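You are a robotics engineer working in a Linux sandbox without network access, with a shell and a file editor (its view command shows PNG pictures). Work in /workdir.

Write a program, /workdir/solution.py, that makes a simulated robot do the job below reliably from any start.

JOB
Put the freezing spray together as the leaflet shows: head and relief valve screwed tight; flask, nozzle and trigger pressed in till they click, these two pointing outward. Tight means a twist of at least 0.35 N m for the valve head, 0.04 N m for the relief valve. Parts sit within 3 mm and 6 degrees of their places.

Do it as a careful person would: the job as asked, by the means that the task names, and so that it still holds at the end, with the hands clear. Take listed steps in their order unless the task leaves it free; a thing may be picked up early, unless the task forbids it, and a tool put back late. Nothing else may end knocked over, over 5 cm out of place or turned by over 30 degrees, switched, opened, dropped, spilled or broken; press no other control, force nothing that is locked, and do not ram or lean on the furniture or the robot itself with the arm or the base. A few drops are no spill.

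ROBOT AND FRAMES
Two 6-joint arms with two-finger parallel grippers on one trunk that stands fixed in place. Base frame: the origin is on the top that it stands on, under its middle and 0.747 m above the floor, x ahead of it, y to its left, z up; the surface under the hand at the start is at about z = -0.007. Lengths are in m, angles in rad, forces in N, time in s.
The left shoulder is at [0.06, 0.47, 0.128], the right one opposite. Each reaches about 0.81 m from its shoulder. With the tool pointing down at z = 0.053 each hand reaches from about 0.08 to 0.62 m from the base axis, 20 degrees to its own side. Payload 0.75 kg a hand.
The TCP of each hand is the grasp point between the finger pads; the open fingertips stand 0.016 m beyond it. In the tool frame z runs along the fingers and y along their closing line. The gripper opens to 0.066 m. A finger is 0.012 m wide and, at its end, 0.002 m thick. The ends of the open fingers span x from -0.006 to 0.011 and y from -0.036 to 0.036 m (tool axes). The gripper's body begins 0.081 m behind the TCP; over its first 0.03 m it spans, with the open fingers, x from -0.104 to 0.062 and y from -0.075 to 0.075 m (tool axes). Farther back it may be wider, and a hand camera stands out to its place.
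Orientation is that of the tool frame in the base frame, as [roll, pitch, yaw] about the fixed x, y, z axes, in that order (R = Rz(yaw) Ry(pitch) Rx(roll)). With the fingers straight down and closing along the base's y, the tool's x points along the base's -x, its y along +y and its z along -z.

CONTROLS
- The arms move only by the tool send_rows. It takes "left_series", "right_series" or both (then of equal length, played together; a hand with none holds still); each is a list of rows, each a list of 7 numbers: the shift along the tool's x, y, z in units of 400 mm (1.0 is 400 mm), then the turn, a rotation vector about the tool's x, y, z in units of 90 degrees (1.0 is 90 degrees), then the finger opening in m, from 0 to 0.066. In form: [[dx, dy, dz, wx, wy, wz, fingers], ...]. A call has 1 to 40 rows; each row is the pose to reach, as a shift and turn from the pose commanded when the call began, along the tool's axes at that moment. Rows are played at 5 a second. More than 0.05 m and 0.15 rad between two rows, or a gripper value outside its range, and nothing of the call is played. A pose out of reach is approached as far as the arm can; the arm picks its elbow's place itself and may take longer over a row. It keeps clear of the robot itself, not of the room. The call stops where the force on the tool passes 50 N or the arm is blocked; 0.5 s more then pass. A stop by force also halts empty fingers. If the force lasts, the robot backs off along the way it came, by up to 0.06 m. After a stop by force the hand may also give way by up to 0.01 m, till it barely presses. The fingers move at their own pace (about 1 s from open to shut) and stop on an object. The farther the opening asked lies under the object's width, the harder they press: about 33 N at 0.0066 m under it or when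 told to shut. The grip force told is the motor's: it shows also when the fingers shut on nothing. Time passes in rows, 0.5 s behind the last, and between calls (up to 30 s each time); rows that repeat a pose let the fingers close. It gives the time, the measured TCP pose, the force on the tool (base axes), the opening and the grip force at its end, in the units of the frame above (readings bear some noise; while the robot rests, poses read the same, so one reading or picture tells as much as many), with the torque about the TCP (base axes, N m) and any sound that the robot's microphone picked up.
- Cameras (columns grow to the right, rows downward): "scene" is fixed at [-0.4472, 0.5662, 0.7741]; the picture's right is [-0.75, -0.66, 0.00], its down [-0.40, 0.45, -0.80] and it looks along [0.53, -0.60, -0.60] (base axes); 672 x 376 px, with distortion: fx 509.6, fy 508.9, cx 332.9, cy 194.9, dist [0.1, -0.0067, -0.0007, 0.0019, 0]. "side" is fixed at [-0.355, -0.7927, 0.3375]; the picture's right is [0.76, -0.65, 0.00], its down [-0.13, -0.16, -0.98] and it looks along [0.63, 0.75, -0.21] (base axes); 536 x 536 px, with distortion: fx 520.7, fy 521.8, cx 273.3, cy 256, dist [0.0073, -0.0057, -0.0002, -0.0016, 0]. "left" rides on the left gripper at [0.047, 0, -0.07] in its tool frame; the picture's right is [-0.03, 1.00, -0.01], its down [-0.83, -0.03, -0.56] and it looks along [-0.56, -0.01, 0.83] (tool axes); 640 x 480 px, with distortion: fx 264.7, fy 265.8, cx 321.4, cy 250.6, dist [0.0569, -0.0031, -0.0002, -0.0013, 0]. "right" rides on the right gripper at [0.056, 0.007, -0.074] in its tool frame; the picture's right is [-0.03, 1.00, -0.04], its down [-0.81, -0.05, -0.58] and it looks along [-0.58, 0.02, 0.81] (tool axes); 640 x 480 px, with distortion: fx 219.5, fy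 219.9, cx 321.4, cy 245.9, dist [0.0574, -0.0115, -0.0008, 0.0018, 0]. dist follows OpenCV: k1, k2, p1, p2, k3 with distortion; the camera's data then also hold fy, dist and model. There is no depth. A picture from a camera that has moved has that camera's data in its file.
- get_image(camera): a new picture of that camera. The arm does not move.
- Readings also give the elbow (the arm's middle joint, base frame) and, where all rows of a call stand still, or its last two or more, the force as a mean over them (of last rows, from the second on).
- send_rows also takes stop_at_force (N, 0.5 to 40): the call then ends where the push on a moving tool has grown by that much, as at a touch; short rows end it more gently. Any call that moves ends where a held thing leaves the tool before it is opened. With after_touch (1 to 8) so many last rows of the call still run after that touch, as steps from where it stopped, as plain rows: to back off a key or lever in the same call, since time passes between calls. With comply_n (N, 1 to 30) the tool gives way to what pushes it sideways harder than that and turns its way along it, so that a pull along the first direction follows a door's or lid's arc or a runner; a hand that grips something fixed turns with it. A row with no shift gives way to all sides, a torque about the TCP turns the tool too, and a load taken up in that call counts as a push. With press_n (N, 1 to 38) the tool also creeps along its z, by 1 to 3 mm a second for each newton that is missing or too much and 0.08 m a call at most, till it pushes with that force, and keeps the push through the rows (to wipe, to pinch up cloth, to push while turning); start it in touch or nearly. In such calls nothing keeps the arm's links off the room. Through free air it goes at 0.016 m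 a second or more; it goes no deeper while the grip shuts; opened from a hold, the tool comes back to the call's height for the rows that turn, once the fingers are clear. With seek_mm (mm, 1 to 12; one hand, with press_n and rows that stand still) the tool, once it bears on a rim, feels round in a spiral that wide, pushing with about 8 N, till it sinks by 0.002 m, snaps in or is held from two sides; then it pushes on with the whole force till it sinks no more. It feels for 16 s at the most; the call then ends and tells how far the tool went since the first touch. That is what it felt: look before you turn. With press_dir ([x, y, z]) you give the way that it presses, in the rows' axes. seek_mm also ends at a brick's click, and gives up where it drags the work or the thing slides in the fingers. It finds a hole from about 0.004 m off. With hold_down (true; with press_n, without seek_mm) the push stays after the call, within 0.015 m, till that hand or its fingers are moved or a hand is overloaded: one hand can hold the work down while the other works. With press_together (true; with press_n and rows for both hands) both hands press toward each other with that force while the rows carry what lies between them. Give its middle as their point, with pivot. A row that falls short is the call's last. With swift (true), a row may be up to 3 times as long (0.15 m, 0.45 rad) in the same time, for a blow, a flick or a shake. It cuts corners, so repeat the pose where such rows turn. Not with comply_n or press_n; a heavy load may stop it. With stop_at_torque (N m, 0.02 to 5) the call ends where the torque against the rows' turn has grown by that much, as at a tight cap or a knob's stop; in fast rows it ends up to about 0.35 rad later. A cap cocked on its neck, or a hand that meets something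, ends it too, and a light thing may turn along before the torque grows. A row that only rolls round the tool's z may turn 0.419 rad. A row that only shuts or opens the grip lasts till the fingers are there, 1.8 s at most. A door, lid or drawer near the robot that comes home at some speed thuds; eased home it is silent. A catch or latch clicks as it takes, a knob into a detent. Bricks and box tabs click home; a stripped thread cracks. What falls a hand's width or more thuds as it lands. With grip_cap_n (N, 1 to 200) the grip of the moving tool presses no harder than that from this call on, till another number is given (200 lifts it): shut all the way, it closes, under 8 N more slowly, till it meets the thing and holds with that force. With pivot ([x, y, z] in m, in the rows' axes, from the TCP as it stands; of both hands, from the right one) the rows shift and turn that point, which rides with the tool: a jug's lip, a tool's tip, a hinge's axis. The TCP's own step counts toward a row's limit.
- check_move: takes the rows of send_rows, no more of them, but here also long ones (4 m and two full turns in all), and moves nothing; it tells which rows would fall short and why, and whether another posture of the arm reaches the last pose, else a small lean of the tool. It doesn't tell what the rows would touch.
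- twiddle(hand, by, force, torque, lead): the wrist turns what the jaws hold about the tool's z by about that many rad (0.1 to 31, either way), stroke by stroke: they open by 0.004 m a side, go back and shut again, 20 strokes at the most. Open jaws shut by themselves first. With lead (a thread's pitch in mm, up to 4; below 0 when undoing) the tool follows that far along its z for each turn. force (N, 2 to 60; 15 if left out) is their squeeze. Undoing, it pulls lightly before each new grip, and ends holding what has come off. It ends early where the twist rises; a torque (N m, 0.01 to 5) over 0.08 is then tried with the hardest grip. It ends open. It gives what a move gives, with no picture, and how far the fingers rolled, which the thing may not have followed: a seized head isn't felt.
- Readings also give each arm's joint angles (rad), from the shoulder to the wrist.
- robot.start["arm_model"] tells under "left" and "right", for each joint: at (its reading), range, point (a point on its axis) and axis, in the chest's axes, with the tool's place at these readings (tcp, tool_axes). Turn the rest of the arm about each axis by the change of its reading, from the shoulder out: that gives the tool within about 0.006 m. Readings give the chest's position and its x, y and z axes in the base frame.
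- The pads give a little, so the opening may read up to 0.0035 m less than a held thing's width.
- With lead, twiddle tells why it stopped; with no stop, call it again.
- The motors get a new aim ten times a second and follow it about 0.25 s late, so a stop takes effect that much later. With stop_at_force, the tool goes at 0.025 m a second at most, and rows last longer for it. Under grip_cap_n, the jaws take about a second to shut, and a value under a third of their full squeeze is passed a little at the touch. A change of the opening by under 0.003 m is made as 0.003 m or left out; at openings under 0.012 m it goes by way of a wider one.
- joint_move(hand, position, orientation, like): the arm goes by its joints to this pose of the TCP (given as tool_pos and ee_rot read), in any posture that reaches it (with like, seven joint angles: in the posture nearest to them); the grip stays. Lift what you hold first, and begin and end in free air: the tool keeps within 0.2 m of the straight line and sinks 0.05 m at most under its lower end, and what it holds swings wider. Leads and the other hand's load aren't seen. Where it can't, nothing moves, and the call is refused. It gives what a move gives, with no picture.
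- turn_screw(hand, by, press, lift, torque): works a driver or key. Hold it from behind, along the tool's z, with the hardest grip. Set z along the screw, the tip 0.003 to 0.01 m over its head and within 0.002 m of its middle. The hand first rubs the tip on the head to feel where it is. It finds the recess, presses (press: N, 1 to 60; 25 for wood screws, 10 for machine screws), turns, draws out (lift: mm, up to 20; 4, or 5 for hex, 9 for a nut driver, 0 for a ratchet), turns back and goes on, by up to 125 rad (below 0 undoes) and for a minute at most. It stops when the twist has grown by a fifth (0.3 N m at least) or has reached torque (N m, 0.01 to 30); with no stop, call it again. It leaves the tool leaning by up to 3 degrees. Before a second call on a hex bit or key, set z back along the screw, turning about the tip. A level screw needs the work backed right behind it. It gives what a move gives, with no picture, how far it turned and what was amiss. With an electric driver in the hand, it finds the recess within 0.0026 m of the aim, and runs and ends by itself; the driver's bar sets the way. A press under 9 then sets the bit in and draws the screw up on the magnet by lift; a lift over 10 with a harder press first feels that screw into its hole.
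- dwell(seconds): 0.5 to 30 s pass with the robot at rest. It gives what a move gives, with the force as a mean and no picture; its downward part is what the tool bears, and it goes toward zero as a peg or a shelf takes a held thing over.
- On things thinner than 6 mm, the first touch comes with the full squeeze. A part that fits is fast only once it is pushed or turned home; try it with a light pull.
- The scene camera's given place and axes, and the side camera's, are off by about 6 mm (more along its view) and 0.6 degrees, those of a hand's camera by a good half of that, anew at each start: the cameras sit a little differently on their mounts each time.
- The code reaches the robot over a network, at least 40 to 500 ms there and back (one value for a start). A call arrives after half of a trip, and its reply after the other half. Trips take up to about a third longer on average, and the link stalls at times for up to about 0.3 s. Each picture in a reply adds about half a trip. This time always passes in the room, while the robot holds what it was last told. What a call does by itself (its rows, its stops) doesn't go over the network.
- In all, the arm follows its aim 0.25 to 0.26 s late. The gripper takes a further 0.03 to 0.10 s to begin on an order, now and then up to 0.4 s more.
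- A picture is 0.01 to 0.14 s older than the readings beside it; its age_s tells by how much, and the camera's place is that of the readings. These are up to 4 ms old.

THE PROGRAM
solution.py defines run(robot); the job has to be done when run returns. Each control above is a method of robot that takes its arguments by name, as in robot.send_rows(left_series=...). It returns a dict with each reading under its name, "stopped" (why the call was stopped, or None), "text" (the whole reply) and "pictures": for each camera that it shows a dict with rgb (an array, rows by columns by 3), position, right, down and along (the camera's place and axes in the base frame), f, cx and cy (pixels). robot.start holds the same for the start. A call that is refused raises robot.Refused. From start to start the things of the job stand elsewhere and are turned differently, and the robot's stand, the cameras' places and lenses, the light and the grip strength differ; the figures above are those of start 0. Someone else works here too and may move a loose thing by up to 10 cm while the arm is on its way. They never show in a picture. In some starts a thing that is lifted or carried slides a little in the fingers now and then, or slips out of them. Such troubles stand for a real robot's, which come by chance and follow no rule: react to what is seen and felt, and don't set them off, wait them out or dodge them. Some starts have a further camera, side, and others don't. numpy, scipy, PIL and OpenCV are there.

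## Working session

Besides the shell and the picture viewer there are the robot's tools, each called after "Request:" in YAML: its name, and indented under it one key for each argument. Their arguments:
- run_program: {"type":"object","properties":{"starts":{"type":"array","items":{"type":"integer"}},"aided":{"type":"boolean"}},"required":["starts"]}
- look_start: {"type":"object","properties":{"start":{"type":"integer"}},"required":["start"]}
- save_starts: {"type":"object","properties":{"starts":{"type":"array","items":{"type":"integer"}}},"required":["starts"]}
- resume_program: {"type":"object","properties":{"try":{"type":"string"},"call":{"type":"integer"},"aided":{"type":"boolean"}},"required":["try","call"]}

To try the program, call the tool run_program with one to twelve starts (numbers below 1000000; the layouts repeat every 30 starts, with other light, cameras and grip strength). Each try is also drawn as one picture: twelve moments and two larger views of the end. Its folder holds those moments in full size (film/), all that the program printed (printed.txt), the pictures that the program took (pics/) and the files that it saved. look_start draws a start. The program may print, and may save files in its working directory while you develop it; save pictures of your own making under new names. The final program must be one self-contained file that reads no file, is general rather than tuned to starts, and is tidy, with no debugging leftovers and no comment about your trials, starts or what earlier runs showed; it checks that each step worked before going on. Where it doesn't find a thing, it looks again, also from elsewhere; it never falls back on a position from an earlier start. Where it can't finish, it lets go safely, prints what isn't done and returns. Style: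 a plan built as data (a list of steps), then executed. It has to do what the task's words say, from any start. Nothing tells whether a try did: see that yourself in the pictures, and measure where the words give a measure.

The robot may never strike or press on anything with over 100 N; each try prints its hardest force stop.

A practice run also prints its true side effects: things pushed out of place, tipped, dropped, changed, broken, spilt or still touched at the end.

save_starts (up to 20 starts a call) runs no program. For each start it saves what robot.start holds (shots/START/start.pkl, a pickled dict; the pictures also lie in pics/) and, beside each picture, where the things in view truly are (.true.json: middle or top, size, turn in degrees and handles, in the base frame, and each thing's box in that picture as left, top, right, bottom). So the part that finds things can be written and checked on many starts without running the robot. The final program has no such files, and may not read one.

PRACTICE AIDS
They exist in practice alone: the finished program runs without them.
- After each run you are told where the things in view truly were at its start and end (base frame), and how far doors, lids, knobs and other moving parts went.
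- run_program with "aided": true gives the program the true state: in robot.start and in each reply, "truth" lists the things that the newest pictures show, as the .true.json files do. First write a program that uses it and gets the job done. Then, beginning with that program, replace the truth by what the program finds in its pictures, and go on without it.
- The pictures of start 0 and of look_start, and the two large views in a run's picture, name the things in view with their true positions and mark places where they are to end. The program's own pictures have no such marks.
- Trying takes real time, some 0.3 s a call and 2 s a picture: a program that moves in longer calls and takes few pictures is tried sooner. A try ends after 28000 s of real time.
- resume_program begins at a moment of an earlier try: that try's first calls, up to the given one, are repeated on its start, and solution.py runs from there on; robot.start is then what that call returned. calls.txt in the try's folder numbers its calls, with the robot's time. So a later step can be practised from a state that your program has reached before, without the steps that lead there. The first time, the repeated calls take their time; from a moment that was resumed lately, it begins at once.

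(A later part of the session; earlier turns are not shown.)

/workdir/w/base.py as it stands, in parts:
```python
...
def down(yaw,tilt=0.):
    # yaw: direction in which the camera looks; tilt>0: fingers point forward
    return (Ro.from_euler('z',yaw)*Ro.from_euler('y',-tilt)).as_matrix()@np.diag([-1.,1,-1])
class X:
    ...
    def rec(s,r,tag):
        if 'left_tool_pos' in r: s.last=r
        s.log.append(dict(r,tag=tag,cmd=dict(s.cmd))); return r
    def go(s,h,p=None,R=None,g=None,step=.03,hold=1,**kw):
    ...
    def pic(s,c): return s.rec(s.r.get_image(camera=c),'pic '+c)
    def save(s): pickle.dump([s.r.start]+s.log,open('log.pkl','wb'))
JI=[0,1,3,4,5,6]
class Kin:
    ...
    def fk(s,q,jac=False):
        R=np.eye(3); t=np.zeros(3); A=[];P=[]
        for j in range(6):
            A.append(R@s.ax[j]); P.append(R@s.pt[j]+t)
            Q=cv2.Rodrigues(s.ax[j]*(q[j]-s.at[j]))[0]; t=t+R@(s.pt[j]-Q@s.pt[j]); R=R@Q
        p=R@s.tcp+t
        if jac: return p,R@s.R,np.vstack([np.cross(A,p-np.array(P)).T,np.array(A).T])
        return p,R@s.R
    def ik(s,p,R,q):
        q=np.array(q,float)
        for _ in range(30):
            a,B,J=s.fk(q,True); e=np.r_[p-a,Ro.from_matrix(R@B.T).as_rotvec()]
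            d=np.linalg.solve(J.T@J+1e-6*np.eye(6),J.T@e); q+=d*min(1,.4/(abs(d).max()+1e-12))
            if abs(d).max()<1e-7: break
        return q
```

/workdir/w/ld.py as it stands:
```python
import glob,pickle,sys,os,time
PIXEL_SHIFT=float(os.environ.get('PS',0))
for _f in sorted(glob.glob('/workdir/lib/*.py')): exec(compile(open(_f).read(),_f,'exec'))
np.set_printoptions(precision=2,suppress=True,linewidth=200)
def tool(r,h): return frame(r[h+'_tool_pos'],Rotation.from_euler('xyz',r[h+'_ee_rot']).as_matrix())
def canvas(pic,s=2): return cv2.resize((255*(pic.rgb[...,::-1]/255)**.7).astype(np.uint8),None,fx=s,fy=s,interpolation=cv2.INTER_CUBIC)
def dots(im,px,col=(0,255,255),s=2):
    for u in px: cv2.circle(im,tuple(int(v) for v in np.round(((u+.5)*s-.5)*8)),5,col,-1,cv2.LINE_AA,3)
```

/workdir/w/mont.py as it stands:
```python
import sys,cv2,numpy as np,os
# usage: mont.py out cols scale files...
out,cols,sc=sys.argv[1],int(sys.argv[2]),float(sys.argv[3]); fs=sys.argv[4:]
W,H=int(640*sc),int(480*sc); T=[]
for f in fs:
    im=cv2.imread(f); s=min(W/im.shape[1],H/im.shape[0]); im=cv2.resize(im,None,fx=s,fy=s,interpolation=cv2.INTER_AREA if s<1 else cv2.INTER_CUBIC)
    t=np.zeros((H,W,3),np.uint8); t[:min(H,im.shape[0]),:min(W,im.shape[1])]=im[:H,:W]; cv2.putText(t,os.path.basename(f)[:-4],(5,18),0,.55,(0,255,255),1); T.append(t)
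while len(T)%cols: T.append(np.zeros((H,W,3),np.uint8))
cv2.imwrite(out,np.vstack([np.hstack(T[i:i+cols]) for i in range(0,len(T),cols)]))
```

```bash
cd /workdir; cat > w/err2.py <<'E'
import sys; sys.path.insert(0,'w')
from base import *
np.set_printoptions(precision=1)
p,pose,cams,V=pickle.load(open('w/bundle.pkl','rb')); st=pickle.load(open('shots/0/start.pkl','rb'))
K={h:Kin(st,h) for h in('left','right')}
def sk(v): return np.array([[0,-v[2],v[1]],[v[2],0,-v[0]],[-v[1],v[0],0]])
for h in K:
    k=K[h]; D=[]
    for i,v in enumerate(V):
        if v['h']!=h or v['id'] or i in(33,34,35): continue
        q=k.ik(v['read'][:3,3],v['read'][:3,:3],v['q'][JI]); t=v['cam']@np.linalg.inv(v['M']); P,R,J=k.fk(q,True)
        e=np.r_[t[:3,3]-P,Ro.from_matrix(t[:3,:3]@R.T).as_rotvec()]; D.append((q,P,R,J,e))
        print(i,np.round(P*1000).astype(int),np.round(e*1000,1),np.round(R.T@e[3:]*1000))
    def feats(q,P,R,J,names):
        d=P-k.pt[1]; O=np.zeros((3,3)); I=np.eye(3); r=np.hypot(*d[:2]); lat=np.cross([0,0,1],d)/r
        F=dict(wt=np.vstack([I,O]),wr=np.vstack([-sk(d),I]),tt=np.vstack([R,O]),tr=np.vstack([O,R]),j=J,jg=J*(q-k.at),flex=J*J[2],wo=np.vstack([O,I]),sc=np.r_[d,0,0,0][:,None],aff=np.vstack([np.kron(I,d),np.zeros((3,9))]),sag=np.c_[np.r_[0,0,r*r,0,0,0],np.r_[0,0,0,lat*r]],ra=np.vstack([np.zeros((3,9)),np.kron(I,d)]))
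        return np.hstack([F[n] for n in names.split()])
    W=np.array([1,1,1,.2,.2,.2])
    for names in['j','j wt wr','wt wr tr','wt wr tr tt','wt wr tr tt j','wt wr tr tt sc','wt wr tr tt sc sag','wt wr tr tt j flex','wt wr tr tt j flex jg','wt wo tr tt aff','wt wo tr tt aff sag','wt wo tr tt aff ra']:
        A=np.vstack([feats(*d[:4],names)*W[:,None] for d in D]); b=np.concatenate([d[4]*W for d in D]); x=np.linalg.solve(A.T@A+1e-4*np.eye(A.shape[1]),A.T@b)
        print(h,names,A.shape[1],((A@x-b).reshape(-1,6)/W).std(0)*1000, np.round(x*1000).astype(int) if names in('wt wr tr tt sc sag','wt wr tr tt j flex','wt wo tr tt aff sag') else '')
E
python3 w/err2.py | sed 's/  */ /g'
```

```text
0 [222 362 200] [-0.7 -0.2 2.8 -4.5 3.5 49.1] [ 6. -2. -49.]
1 [169 252 197] [-1.6 -0.8 1.8 1. 3.7 54.1] [ 4. 3. -54.]
2 [208 310 118] [-1.2 -0.8 1.8 -0.7 -1. 52.7] [ 0. -1. -53.]
3 [212 193 165] [-1.6 -0.9 1.3 0. 3.9 56.2] [ 4. 2. -56.]
4 [141 119 92] [-1.5 -0.4 0.3 1.5 5.8 55.4] [ 6. -2. -55.]
5 [136 2 67] [-1.6 0. -0.3 -1. 5.4 56. ] [ 6. 0. -56.]
6 [136 0 179] [-1.4 0.7 -0.6 -1.4 5.5 54.3] [ 8. -0. -54.]
7 [221 66 189] [ -1.3 1.4 -1.9 -11.1 -5.5 53. ] [-12. -6. -53.]
16 [114 200 60] [-1.6 -0.2 0.6 -6.7 17.3 56.8] [ 1. 3. -60.]
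17 [200 239 117] [-1.3 0. 1.6 -9.4 30.9 47. ] [ 1. -0. -57.]
18 [201 233 158] [-1.9 -0.1 2.5 -4.7 21.8 51.5] [ 1. 2. -56.]
19 [141 61 174] [-1.3 0.2 0.2 -1.6 19. 54.3] [ 8. 0. -57.]
20 [138 51 60] [-1.1 -0.1 0.1 -0.2 20.3 55.3] [ 3. 2. -59.]
21 [124 -84 44] [-1.2 0.7 0.3 4.6 26.7 52.5] [ 5. 5. -59.]
22 [ 161 -116 84] [-0.6 1.4 0.2 -1. 38.4 45. ] [ 3. 2. -59.]
23 [160 -52 183] [-1. 1.7 0.8 -2.6 39.4 44. ] [ 4. 1. -59.]
32 [198 100 222] [-0.2 3.5 2.7 -3.2 50.4 28.7] [ 3. -3. -58.]
36 [198 100 222] [ 0.2 3.5 2.3 -4. 51.4 27.9] [ 5. -4. -58.]
left j 6 [0.5 1.3 1.2 2.4 3.7 1.6] 
left j wt wr 12 [0.3 1.3 0.6 2.3 3.9 1.8] 
left wt wr tr 9 [0.4 1.4 1. 2.7 2.5 2.3] 
left wt wr tr tt 12 [0.7 0.8 1. 2.6 2.4 2.4] 
left wt wr tr tt j 18 [0.5 0.6 0.7 1.9 3.5 1.4] 
left wt wr tr tt sc 13 [0.7 0.8 1. 2.6 2.4 2.4] 
left wt wr tr tt sc sag 15 [0.6 0.7 1. 2.3 2.6 2.3] [ -2 1 1 3 3 3 1 -8 -53 -2 0 -2 -1 -6 14]
left wt wr tr tt j flex 24 [0.4 0.6 0.6 2.6 2.8 1.5] [ -2 2 -3 7 1 2 0 -1 -24 -1 0 -4 -2 5 -11 7 7 24 0 6 3 55 11 0]
left wt wr tr tt j flex jg 30 [0.4 0.6 0.6 2.5 2.7 1.4] 
left wt wo tr tt aff 21 [0.6 0.4 0.9 2.3 2.4 2.3] 
left wt wo tr tt aff sag 23 [0.6 0.4 0.8 2. 2.5 2.3] [ -3 0 3 7 5 2 1 -10 -53 -2 0 -2 2 -3 2 -1 -4 9 -8 17 7 15 7]
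left wt wo tr tt aff ra 30 [0.6 0.4 0.9 1.7 2.1 1.7] 
8 [ 202 -329 199] [ -0.5 7.3 4.3 18.4 -40.6 25.3] [ 24. -38. -25.]
9 [ 102 -298 198] [ -7.3 11.4 4.4 38.3 -26.5 25.9] [ 20. -43. -25.]
10 [ 151 -288 112] [ -4.2 11. 3. 33.8 -32.6 31.2] [ 26. -39. -31.]
11 [ 79 -282 99] [ -9. 12.3 2.8 42.4 -19.8 32.1] [ 13. -46. -31.]
12 [ 74 -233 74] [ -9.6 13. 1.7 41.4 -20.5 34.3] [ 13. -45. -34.]
13 [ 103 -147 56] [ -8.6 13.2 0.6 42.7 -15.9 34.1] [ 9. -45. -33.]
14 [ 174 -178 142] [ -5.6 12. 2.3 34.2 -30.1 30.7] [ 25. -39. -30.]
15 [137 -14 144] [ -8.8 12.4 -0.4 43.5 -25.8 26.1] [ 18. -48. -25.]
24 [ 253 -302 154] [ -0.6 7.7 2.6 16.5 -42. 30. ] [ 45. 2. -30.]
25 [ 222 -299 61] [ -1.3 4.6 0.1 1.7 -61.9 23.8] [ 1. 60. -28.]
26 [ 220 -301 50] [ -1.3 2.1 -5.9 4.5 -49. 20.4] [ -5. 47. -24.]
27 [ 220 -301 142] [ 0.5 5.6 -0.3 12.8 -45.1 22.9] [ 14. 42. -27.]
28 [ 22 -270 145] [-12.5 13.4 2.3 44.2 -11.4 27.5] [-46. -5. -26.]
29 [ 22 -271 50] [-17.3 11.9 -1.4 28.8 13.6 44.6] [-42. 18. -30.]
30 [ 34 -263 38] [-17.8 11.1 -4. 16. 25.1 46.6] [-40. 27. -27.]
31 [ 46 -224 37] [-17.5 11.9 -3.7 17.6 22.8 46.8] [-41. 25. -26.]
37 [ 134 -148 163] [ -7.9 13. 2. 37.1 -27.8 29. ] [ 22. -42. -28.]
right j 6 [2.7 3.1 1.2 8.1 4.5 2.3] 
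right j wt wr 12 [0.5 0.3 0.8 2.6 3.7 0.9] 
right wt wr tr 9 [ 6.3 4. 3.7 18. 19. 8.4] 
right wt wr tr tt 12 [ 4.3 2.9 3.1 17.8 19.2 8.3] 
right wt wr tr tt j 18 [0.5 0.3 0.7 2.1 3.5 0.9] 
right wt wr tr tt sc 13 [ 3.1 2.8 3.1 17.9 19.1 8.3] 
right wt wr tr tt sc sag 15 [ 2.7 2.3 1.5 15.6 11.6 8.3] [ -8 4 -8 -7 -10 3 -5 7 -26 0 1 -12 28 -7 -175]
right wt wr tr tt j flex 24 [0.5 0.4 0.7 1.9 3.3 0.8] [-11 0 4 -1 -6 3 -3 -1 -9 0 0 2 3 20 -20 -15 -43 -9 0 11 -12 -38 -11 0]
right wt wr tr tt j flex jg 30 [0.5 0.3 0.7 1.9 3.1 0.9] 
right wt wo tr tt aff 21 [ 1. 1.1 1.4 18.6 16.4 7.8] 
right wt wo tr tt aff sag 23 [ 1. 1.1 1.3 14.1 11.7 7.7] [ -9 10 -10 -4 -14 29 -2 8 -2 -1 -1 -8 48 -10 14 -40 13 17 8 37 38 -78 -161]
right wt wo tr tt aff ra 30 [ 1. 1.1 1.4 7.4 10. 5. ] 
```

```bash
cd /workdir
cat w/base.py - > solution.py <<'E'
def run(robot):
    x=X(robot); rng=np.random.default_rng(1)
    try:
      for h,sg in(('left',1),('right',-1)):
        K=Kin(robot.start,h)
        def jm(p,R):
            r=robot.joint_move(hand=h,position=list(map(float,p)),orientation=list(Ro.from_matrix(R).as_euler('xyz'))); x.cmd[h]=(np.array(p),R); x.rec(r,'jm '+h); print('JM',r['time'],(x.pose(h)[0]-p)*1000,r['text'][:200] if 'time' not in r['text'][:5] else '')
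        p,R=x.cmd[h]; x.go(h,[.22,.3*sg,.25])
        jm([.17,.2*sg,.22],down(-1.2*sg))
        jm([.17,.02*sg,.2],down(-1.33*sg))
        q0=K.ik(*x.cmd[h],np.array(x.last[h+'_joint angles'])[JI]); q=q0.copy()
        for i in range(4): x.go(h,hold=2)
        for i in range(70):
            q=q0+(q-q0)*.9+rng.normal(size=6)*rng.choice([.002,.005,.015]); x.go(h,*K.fk(q),hold=2); x.log[-1]['id']=1
        for i in range(25):
            q=q+.001*np.array([1,-1,-1,1,1,1]); x.go(h,*K.fk(q),hold=2); x.log[-1]['id']=2
        r=robot.check_move(**{h+'_series':[[-.3,0,0,0,0,0,.066]]}); print(r['text'])
        r=robot.check_move(**{h+'_series':[[0,.4*sg,0.3,0,0,0,.066]]}); print(r['text'])
        r=robot.check_move(**{h+'_series':[[0,-.4*sg,0.3,0,0,0,.066]]}); print(r['text'])
        jm([.22,.3*sg,.25],down(-1.*sg))
    finally: x.save()
E
```

```text
(no output)
```

Request:
run_program:
  starts: [1]

```text
start 1: the program ran to its end; ended at 251 s after 212 calls; force stops 0; side effects: none; picture: runs/006_start1/film.png
truly, at the start (base frame, m): spray foot middle [0.159, 0.143, 0.011], turned -103.0 degrees; insulating sleeve middle [0.232, 0.305, 0.034], turned -83.0 degrees; seal ring middle [0.138, -0.112, 0.015]; dip tube middle [0.205, -0.143, 0.061], turned 33.0 degrees; spray flask middle [0.318, 0.161, 0.06], turned -113.0 degrees; valve head middle [0.161, 0.309, 0.022], turned -108.0 degrees; relief valve middle [0.134, -0.172, 0.021], turned 35.0 degrees; spray nozzle middle [0.115, -0.262, 0.045], turned -98.0 degrees; spray trigger middle [0.189, -0.259, 0.041], turned 82.0 degrees; leaflet middle [0.47, 0.034, 0.128], turned -98.0 degrees; spray parts stand middle [0.16, -0.186, 0.048], turned -98.0 degrees; drying beads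 tub middle [0.427, -0.572, 0.035], turned -159.0 degrees
truly, at the end (base frame, m): spray foot middle [0.159, 0.143, 0.011], turned -103.0 degrees; insulating sleeve middle [0.232, 0.305, 0.034], turned -83.0 degrees; seal ring middle [0.138, -0.112, 0.015]; dip tube middle [0.205, -0.143, 0.061], turned 33.0 degrees; spray flask middle [0.318, 0.161, 0.06], turned -113.0 degrees; valve head middle [0.161, 0.309, 0.022], turned -108.0 degrees; relief valve middle [0.134, -0.172, 0.021], turned 35.0 degrees; spray nozzle middle [0.115, -0.262, 0.045], turned -98.0 degrees; spray trigger middle [0.189, -0.259, 0.041], turned 82.0 degrees; spray parts stand middle [0.16, -0.186, 0.048], turned -98.0 degrees; leaflet middle [0.47, 0.034, 0.128], turned -98.0 degrees; drying beads tub middle [0.427, -0.572, 0.035], turned -159.0 degrees
  -12.9] [-1.8  0.2 -0. ] F [2.2, 5.4, 0.8] op 0.066 None []
190 right t 231.3 to [ 0.1711 -0.0185  0.1972] err [  1.   -0.  -13.6] [-1.8  0.2 -0. ] F [0.8, -1.2, -3.1] op 0.066 None []
191 right t 232.5 to [ 0.1704 -0.0184  0.198 ] err [  1.    0.4 -14.4] [-1.9  0.2 -0. ] F [0.4, -2.2, -2.5] op 0.066 None []
192 right t 233.7 to [ 0.1698 -0.0183  0.1987] err [  0.6   0.  -15.2] [-2.   0.1 -0.1] F [-2.0, -7.1, -7.1] op 0.066 None []
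193 right t 234.9 to [ 0.1691 -0.0183  0.1995] err [  0.2   0.6 -15.3] [-1.9  0.5 -0.1] F [-0.2, -3.4, -4.8] op 0.066 None []
194 right t 236.1 to [ 0.1685 -0.0182  0.2003] err [  0.8   0.6 -15.6] [-1.9  0.4 -0.1] F [-1.6, -7.9, -7.8] op 0.066 None []
195 right t 237.3 to [ 0.1678 -0.0181  0.201 ] err [  1.    0.4 -16.1] [-2.   0.4 -0.1] F [-1.3, -8.8, -7.7] op 0.066 None []
196 right t 238.5 to [ 0.1671 -0.0181  0.2018] err [  1.6   0.4 -16.1] [-2.1  0.3 -0.1] F [-0.3, -6.8, -6.7] op 0.066 None []
197 right t 239.7 to [ 0.1665 -0.018   0.2025] err [  1.5   0.5 -16.3] [-2.2  0.2 -0.1] F [-1.0, -7.9, -8.1] op 0.066 None []
198 right t 240.9 to [ 0.1658 -0.0179  0.2033] err [  1.2   0.4 -15.9] [-2.4  0.2 -0.1] F [0.1, -6.9, -7.8] op 0.066 None []
199 right t 242.1 to [ 0.1651 -0.0179  0.2041] err [  1.5   0.5 -16.6] [-2.4  0.2 -0.2] F [2.9, 4.4, -0.8] op 0.066 None []
200 right t 243.3 to [ 0.1644 -0.0178  0.2048] err [  1.9   0.2 -17.5] [-2.5  0.2 -0.2] F [1.3, 5.5, -2.3] op 0.066 None []
201 right t 244.4 to [ 0.1638 -0.0178  0.2056] err [  1.3   0.8 -17.7] [-2.5  0.1 -0.2] F [-0.1, -3.5, -7.1] op 0.066 None []
202 right t 245.7 to [ 0.1631 -0.0177  0.2064] err [ -0.3   1.  -18.5] [-2.5  0.5 -0.1] F [-0.4, 0.3, -5.1] op 0.066 None []
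203 right t 246.9 to [ 0.1624 -0.0176  0.2071] err [  0.4   1.1 -17.2] [-2.5  0.4 -0.2] F [-0.7, -5.3, -8.6] op 0.066 None []
204 right t 248.1 to [ 0.1618 -0.0176  0.2079] err [  1.    1.1 -18. ] [-2.6  0.4 -0.2] F [1.4, 4.3, -3.0] op 0.066 None []
205 right t 249.3 to [ 0.1611 -0.0175  0.2087] err [  1.6   1.5 -17.7] [-2.6  0.3 -0.2] F [0.0, -4.6, -7.7] op 0.066 None []
right hand would fall short: row 1 (row 1: the arm is stretched; short by 0.046 m and 0.0 rad; no clear posture reaches the last pose from here; it does with the tool turned by [0.506, -0.14, -0.017] rad about the base axes)
every row is in reach
right hand would fall short: row 1 (row 1: the arm would meet the robot's body; short by 0.067 m and 0.0 rad; no clear posture reaches the last pose from here)
JM 251.2 [ 1.1  3.6 -4.8]
```

```bash
cd /workdir; grep -v '^[0-9]' runs/006_start1/printed.txt | cut -c1-400; cat > w/id2.py <<'E'
import sys; sys.path.insert(0,'w')
from base import *
np.set_printoptions(precision=1)
L=pickle.load(open('runs/006_start1/log.pkl','rb'))
im=np.full((1000,1800,3),255,np.uint8)
for hi,h in enumerate(('left','right')):
    k=Kin(L[0],h); C=[];Q=[];Tq=[]
    for r in L[1:]:
        if r['tag'].split()[1]!=h: continue
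        q=np.array(r[h+'_joint angles'])[JI]; p=np.array(r[h+'_tool_pos']); R=Ro.from_euler('xyz',r[h+'_ee_rot']).as_matrix()
        C.append(k.ik(*r['cmd'][h],q)); Q.append(k.ik(p,R,q)); Tq.append(k.fk(q,True)[2].T@np.r_[r[h+'_ft_force'],r[h+'_wrist_torque']])
    C,Q,Tq=(np.array(a)[2:-1] for a in(C,Q,Tq)); E=Q-C
    print(E[:5]*1000)
    for j in range(6):
        a,b=np.polyfit(Tq[:,j],E[:,j],1); print(h,j,'mrad/Nm %.1f off %.1f res %.1f'%(a*1e3,b*1e3,np.std(E[:,j]-a*Tq[:,j])*1e3),np.percentile(E[:,j]*1e3,[5,95]),np.percentile(Tq[:,j],[5,95]))
        if hi==0:
          for A,c in((C,(255,0,0)),(Q,(0,0,255))):
            cv2.polylines(im,[np.c_[np.arange(len(A))*8.8+900*(j//3),(j%3)*330+165-(A[:,j]-C[:,j].mean())*3000].astype(np.int32)],False,c,1,cv2.LINE_AA)
cv2.imwrite('w/a.png',im)
E
python3 w/id2.py
```

```text
JM 4.0 [ 0.   4.6 -3.7] 
JM 5.5 [ 1.6  2.4 -5.4] 
left hand would fall short: row 1 (row 1: the arm is stretched; short by 0.046 m and 0.0 rad; no clear posture reaches the last pose from here; it does with the tool turned by [-0.506, -0.105, 0.017] rad about the base axes)
every row is in reach
left hand would fall short: row 1 (row 1: the arm would meet the robot's body; short by 0.093 m and 0.0 rad; no clear posture reaches the last pose from here)
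JM 126.1 [ 1.1 -3.4 -5.3] 
JM 129.3 [-1.  -4.  -3.3] 
JM 130.8 [ 0.7 -2.6 -5.6] 
right hand would fall short: row 1 (row 1: the arm is stretched; short by 0.046 m and 0.0 rad; no clear posture reaches the last pose from here; it does with the tool turned by [0.506, -0.14, -0.017] rad about the base axes)
every row is in reach
right hand would fall short: row 1 (row 1: the arm would meet the robot's body; short by 0.067 m and 0.0 rad; no clear posture reaches the last pose from here)
JM 251.2 [ 1.1  3.6 -4.8] 
[[-4.4 -0.6 18.9 -0.4 -8.3  1. ]
 [-3.8  2.7 15.8 -0.4 -8.6  1.6]
 [-3.8  2.7 15.8 -0.4 -8.6  1.6]
 [-3.8  2.7 15.8 -0.4 -8.6  1.6]
 [-3.8  2.7 15.8 -0.4 -8.6  1.6]]
left 0 mrad/Nm 4.9 off -0.6 res 2.1 [-4.4  4.2] [-0.5  0.5]
left 1 mrad/Nm -0.8 off 17.5 res 9.2 [ 2.7 32.7] [-1.6  2.6]
left 2 mrad/Nm 0.8 off 8.2 res 4.2 [ 0.1 15.8] [-5.   5.7]
left 3 mrad/Nm 6.4 off -0.1 res 2.5 [-4.2  4.5] [-0.3  0.2]
left 4 mrad/Nm -0.1 off -1.6 res 4.0 [-8.6  4.7] [-3.3  3.6]
left 5 mrad/Nm 46.6 off 0.4 res 2.8 [-4.6  5.6] [-0.1  0.1]
[[-3.5 -1.4 20.9  1.6 -8.5 -2. ]
 [-3.7  1.9 17.1  1.6 -8.  -2.2]
 [-3.7  1.9 17.1  1.6 -8.  -2.2]
 [-3.7  1.9 17.1  1.6 -8.  -2.2]
 [-3.7  1.9 17.1  1.6 -8.  -2.2]]
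right 0 mrad/Nm 4.2 off 0.2 res 1.8 [-3.7  4.3] [-0.6  0.6]
right 1 mrad/Nm 1.3 off 21.2 res 11.7 [ 2.4 40.9] [-1.7  2.8]
right 2 mrad/Nm 0.9 off 4.9 res 4.6 [-3.3 15.6] [-4.6  5.4]
right 3 mrad/Nm 6.7 off -0.6 res 3.0 [-6.1  4.9] [-0.4  0.3]
right 4 mrad/Nm 0.2 off 0.2 res 3.9 [-6.7  6.7] [-3.6  3.4]
right 5 mrad/Nm 25.1 off 0.5 res 2.8 [-4.4  4.4] [-0.1  0. ]
```

View /workdir/w/a.png

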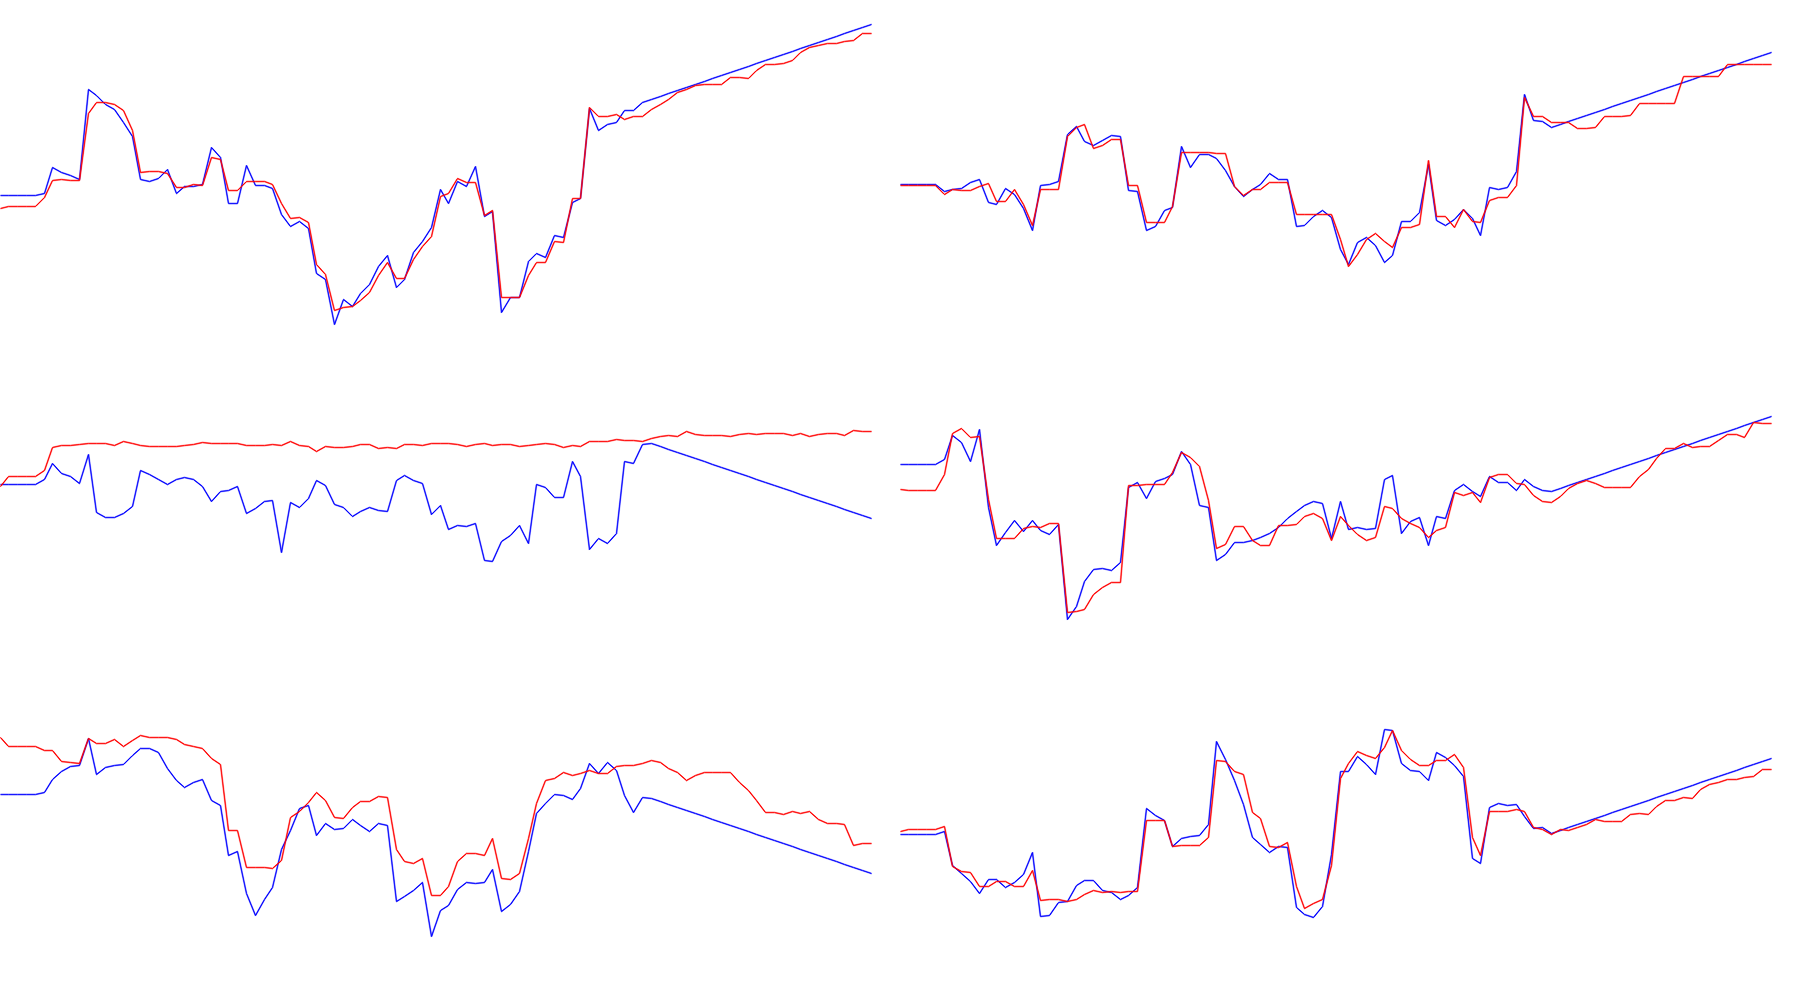

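```bash
cd /workdir
cat w/base.py - > solution.py <<'E'
def run(robot):
    x=X(robot); T={t['name']:t for t in robot.start['truth']}
    try:
      for h,sg in(('left',1),('right',-1)):
        p,R=x.cmd[h]; x.go(h,[.22,np.clip(p[1],-.4,.4),.24]); x.go(h,[.19,.36*sg,.22],down(-1.57*sg))
      x.pic('scene')
      for h,sg in(('left',1),('right',-1)):
        for y in(.36,.27,.18,.09):
            x.go(h,[.18,y*sg,.22],down(-1.57*sg),hold=2); T.update({t['name']:t for t in x.pic(h)['truth']})
        for n,t in T.items():
            c=np.array(t['centre'])
            if c[1]*sg<0 or n in('leaflet','drying beads tub','spray parts stand'): continue
            R=down(np.arctan2(c[1]-.47*sg,c[0]-.06)); z=max(.11,(t['top_z'] if 'top_z' in t else t['foot_top_z'][1])+.05)
            x.go(h,[*c[:2],.19],R,step=.045,hold=0); x.go(h,[*c[:2],z],R,hold=2); x.pic(h); x.log[-1]['over']=n; x.go(h,[*c[:2],.2],R,step=.045,hold=0)
        x.go(h,[.19,.36*sg,.22],down(-1.57*sg))
    finally: x.save(); print('\n'*3000)
E
```

```text
(no output)
```

Request:
run_program:
  starts: [7,11,19,22,23,26]
  aided: true

```text
start 7: the program ran to its end; ended at 72 s after 59 calls; force stops 0; side effects: none; picture: runs/007_start7/film.png
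truly, at the start (base frame, m): spray foot middle [0.154, -0.103, 0.009], turned 90.0 degrees; insulating sleeve middle [0.202, -0.357, 0.032], turned 133.0 degrees; seal ring middle [0.165, 0.04, 0.013]; dip tube middle [0.094, 0.063, 0.057], turned 171.0 degrees; spray flask middle [0.108, -0.245, 0.056], turned 113.0 degrees; valve head middle [0.216, -0.256, 0.019], turned 126.0 degrees; relief valve middle [0.146, 0.087, 0.019], turned -108.0 degrees; spray nozzle middle [0.159, 0.19, 0.042], turned 92.0 degrees; spray trigger middle [0.091, 0.188, 0.036], turned -86.0 degrees; spray parts stand middle [0.13, 0.111, 0.045], turned 92.0 degrees
truly, at the end (base frame, m): spray foot middle [0.154, -0.103, 0.009], turned 90.0 degrees; insulating sleeve middle [0.202, -0.357, 0.032], turned 133.0 degrees; seal ring middle [0.165, 0.04, 0.013]; dip tube middle [0.094, 0.063, 0.057], turned 171.0 degrees; spray flask middle [0.108, -0.245, 0.056], turned 113.0 degrees; valve head middle [0.216, -0.256, 0.019], turned 126.0 degrees; relief valve middle [0.146, 0.087, 0.019], turned -108.0 degrees; spray nozzle middle [0.159, 0.19, 0.042], turned 92.0 degrees; spray trigger middle [0.091, 0.188, 0.036], turned -86.0 degrees; spray parts stand middle [0.13, 0.111, 0.045], turned 92.0 degrees

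start 11: the program ran to its end; ended at 73 s after 59 calls; force stops 0; side effects: none; picture: runs/007_start11/film.png
truly, at the start (base frame, m): spray foot middle [0.171, 0.113, 0.011], turned -119.0 degrees; insulating sleeve middle [0.156, 0.304, 0.034], turned -75.0 degrees; seal ring middle [0.033, -0.165, 0.016]; dip tube middle [0.106, -0.178, 0.06], turned 147.0 degrees; spray flask middle [0.227, 0.222, 0.059], turned -64.0 degrees; valve head middle [0.152, 0.211, 0.022], turned -60.0 degrees; relief valve middle [0.026, -0.231, 0.021], turned -139.0 degrees; spray nozzle middle [0.064, -0.321, 0.045], turned 55.0 degrees; spray trigger middle [0.126, -0.291, 0.041], turned 100.0 degrees; leaflet middle [0.403, 0.069, 0.13], turned -89.0 degrees; spray parts stand middle [0.077, -0.232, 0.048], turned -80.0 degrees; drying beads tub middle [0.429, -0.608, 0.042], turned -87.0 degrees
truly, at the end (base frame, m): spray foot middle [0.171, 0.113, 0.011], turned -119.0 degrees; insulating sleeve middle [0.156, 0.304, 0.034], turned -75.0 degrees; seal ring middle [0.033, -0.165, 0.016]; dip tube middle [0.106, -0.178, 0.06], turned 147.0 degrees; spray flask middle [0.227, 0.222, 0.059], turned -64.0 degrees; valve head middle [0.152, 0.211, 0.022], turned -60.0 degrees; relief valve middle [0.026, -0.231, 0.021], turned -139.0 degrees; spray nozzle middle [0.064, -0.321, 0.045], turned 55.0 degrees; spray trigger middle [0.126, -0.291, 0.041], turned 100.0 degrees; spray parts stand middle [0.077, -0.232, 0.048], turned -80.0 degrees; leaflet middle [0.403, 0.069, 0.13], turned -89.0 degrees; drying beads tub middle [0.429, -0.608, 0.042], turned -87.0 degrees

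start 19: the program ran to its end; ended at 65 s after 59 calls; force stops 0; side effects: none; picture: runs/007_start19/film.png
truly, at the start (base frame, m): spray foot middle [0.154, 0.015, 0.004], turned -53.0 degrees; insulating sleeve middle [0.027, 0.297, 0.027], turned -82.0 degrees; seal ring middle [0.218, -0.199, 0.009]; dip tube middle [0.294, -0.206, 0.053], turned 4.0 degrees; spray flask middle [0.038, 0.099, 0.053], turned -104.0 degrees; valve head middle [-0.012, 0.176, 0.015], turned -69.0 degrees; relief valve middle [0.238, -0.287, 0.014], turned -8.0 degrees; spray nozzle middle [0.257, -0.348, 0.038], turned -75.0 degrees; spray trigger middle [0.336, -0.32, 0.034], turned 113.0 degrees; spray parts stand middle [0.269, -0.262, 0.041], turned -75.0 degrees; leaflet middle [0.337, 0.158, 0.118], turned -84.0 degrees; drying beads tub middle [0.602, -0.542, 0.036], turned -101.0 degrees
truly, at the end (base frame, m): spray foot middle [0.154, 0.015, 0.004], turned -53.0 degrees; insulating sleeve middle [0.027, 0.297, 0.027], turned -82.0 degrees; seal ring middle [0.218, -0.199, 0.009]; dip tube middle [0.294, -0.206, 0.053], turned 4.0 degrees; spray flask middle [0.038, 0.099, 0.053], turned -104.0 degrees; valve head middle [-0.012, 0.176, 0.015], turned -69.0 degrees; relief valve middle [0.238, -0.287, 0.014], turned -8.0 degrees; spray nozzle middle [0.257, -0.348, 0.038], turned -75.0 degrees; spray trigger middle [0.336, -0.32, 0.034], turned 113.0 degrees; spray parts stand middle [0.269, -0.262, 0.041], turned -75.0 degrees; leaflet middle [0.337, 0.158, 0.118], turned -84.0 degrees

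start 22: the program ran to its end; ended at 77 s after 59 calls; force stops 0; side effects: none; picture: runs/007_start22/film.png
truly, at the start (base frame, m): spray foot middle [0.121, 0.034, 0.006], turned -77.0 degrees; insulating sleeve middle [0.112, 0.265, 0.03], turned -48.0 degrees; seal ring middle [0.233, -0.079, 0.011]; dip tube middle [0.276, -0.138, 0.056], turned 29.0 degrees; spray flask middle [0.252, 0.215, 0.055], turned -101.0 degrees; valve head middle [0.104, 0.138, 0.017], turned -88.0 degrees; relief valve middle [0.198, -0.105, 0.016], turned -129.0 degrees; spray nozzle middle [0.138, -0.208, 0.04], turned -106.0 degrees; spray trigger middle [0.211, -0.238, 0.036], turned 48.0 degrees; leaflet middle [0.444, 0.097, 0.135], turned -82.0 degrees; spray parts stand middle [0.215, -0.153, 0.044], turned -128.0 degrees
truly, at the end (base frame, m): spray foot middle [0.121, 0.034, 0.006], turned -77.0 degrees; insulating sleeve middle [0.112, 0.265, 0.03], turned -48.0 degrees; seal ring middle [0.233, -0.079, 0.011]; dip tube middle [0.276, -0.138, 0.056], turned 29.0 degrees; spray flask middle [0.252, 0.215, 0.055], turned -101.0 degrees; valve head middle [0.104, 0.138, 0.017], turned -88.0 degrees; relief valve middle [0.198, -0.105, 0.016], turned -129.0 degrees; spray nozzle middle [0.138, -0.208, 0.04], turned -106.0 degrees; spray trigger middle [0.211, -0.238, 0.036], turned 48.0 degrees; spray parts stand middle [0.215, -0.153, 0.044], turned -128.0 degrees; leaflet middle [0.444, 0.097, 0.135], turned -82.0 degrees

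start 23: the program ran to its end; ended at 80 s after 59 calls; force stops 0; side effects: none; picture: runs/007_start23/film.png
truly, at the start (base frame, m): spray foot middle [0.189, 0.094, 0.005], turned -61.0 degrees; insulating sleeve middle [0.097, 0.328, 0.028], turned -98.0 degrees; seal ring middle [0.168, -0.066, 0.01]; dip tube middle [0.239, -0.072, 0.053], turned 100.0 degrees; spray flask middle [0.274, 0.212, 0.052], turned -108.0 degrees; valve head middle [0.003, 0.257, 0.016], turned -120.0 degrees; relief valve middle [0.142, -0.144, 0.015], turned 169.0 degrees; spray nozzle middle [0.153, -0.228, 0.038], turned 170.0 degrees; spray trigger middle [0.23, -0.206, 0.034], turned 89.0 degrees; leaflet middle [0.405, 0.213, 0.116], turned -87.0 degrees; spray parts stand middle [0.194, -0.14, 0.042], turned -91.0 degrees
truly, at the end (base frame, m): spray foot middle [0.189, 0.094, 0.005], turned -61.0 degrees; insulating sleeve middle [0.097, 0.328, 0.028], turned -98.0 degrees; seal ring middle [0.168, -0.066, 0.01]; dip tube middle [0.239, -0.072, 0.053], turned 100.0 degrees; spray flask middle [0.274, 0.212, 0.052], turned -108.0 degrees; valve head middle [0.003, 0.257, 0.016], turned -120.0 degrees; relief valve middle [0.142, -0.144, 0.015], turned 169.0 degrees; spray nozzle middle [0.153, -0.228, 0.038], turned 170.0 degrees; spray trigger middle [0.23, -0.206, 0.034], turned 89.0 degrees; leaflet middle [0.405, 0.213, 0.116], turned -87.0 degrees; spray parts stand middle [0.194, -0.14, 0.042], turned -91.0 degrees; drying beads tub middle [0.573, -0.443, 0.038], turned -150.0 degrees

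start 26: the program ran to its end; ended at 64 s after 59 calls; force stops 0; side effects: none; picture: runs/007_start26/film.png
truly, at the start (base frame, m): spray foot middle [0.223, 0.113, 0.007], turned -77.0 degrees; insulating sleeve middle [0.194, 0.393, 0.03], turned -119.0 degrees; seal ring middle [0.269, -0.007, 0.011]; dip tube middle [0.322, -0.079, 0.055], turned -35.0 degrees; spray flask middle [0.257, 0.214, 0.055], turned -91.0 degrees; valve head middle [0.067, 0.283, 0.018], turned -30.0 degrees; relief valve middle [0.256, -0.061, 0.017], turned 7.0 degrees; spray nozzle middle [0.201, -0.148, 0.041], turned 84.0 degrees; spray trigger middle [0.279, -0.174, 0.036], turned 63.0 degrees; spray parts stand middle [0.267, -0.087, 0.044], turned -111.0 degrees; leaflet middle [0.477, 0.082, 0.12], turned -92.0 degrees
truly, at the end (base frame, m): spray foot middle [0.223, 0.113, 0.007], turned -77.0 degrees; insulating sleeve middle [0.194, 0.393, 0.03], turned -119.0 degrees; seal ring middle [0.269, -0.007, 0.011]; dip tube middle [0.322, -0.079, 0.055], turned -35.0 degrees; spray flask middle [0.257, 0.214, 0.055], turned -91.0 degrees; valve head middle [0.067, 0.283, 0.018], turned -30.0 degrees; relief valve middle [0.256, -0.061, 0.017], turned 7.0 degrees; spray nozzle middle [0.201, -0.148, 0.041], turned 84.0 degrees; spray trigger middle [0.279, -0.174, 0.036], turned 63.0 degrees; spray parts stand middle [0.267, -0.087, 0.044], turned -111.0 degrees; leaflet middle [0.477, 0.082, 0.12], turned -92.0 degrees
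```

```bash
df -h /workdir | tail -1; du -sh /workdir/runs
```

```text
/dev/vda        252G  2.0G   80G   3% /
350M	/workdir/runs
```

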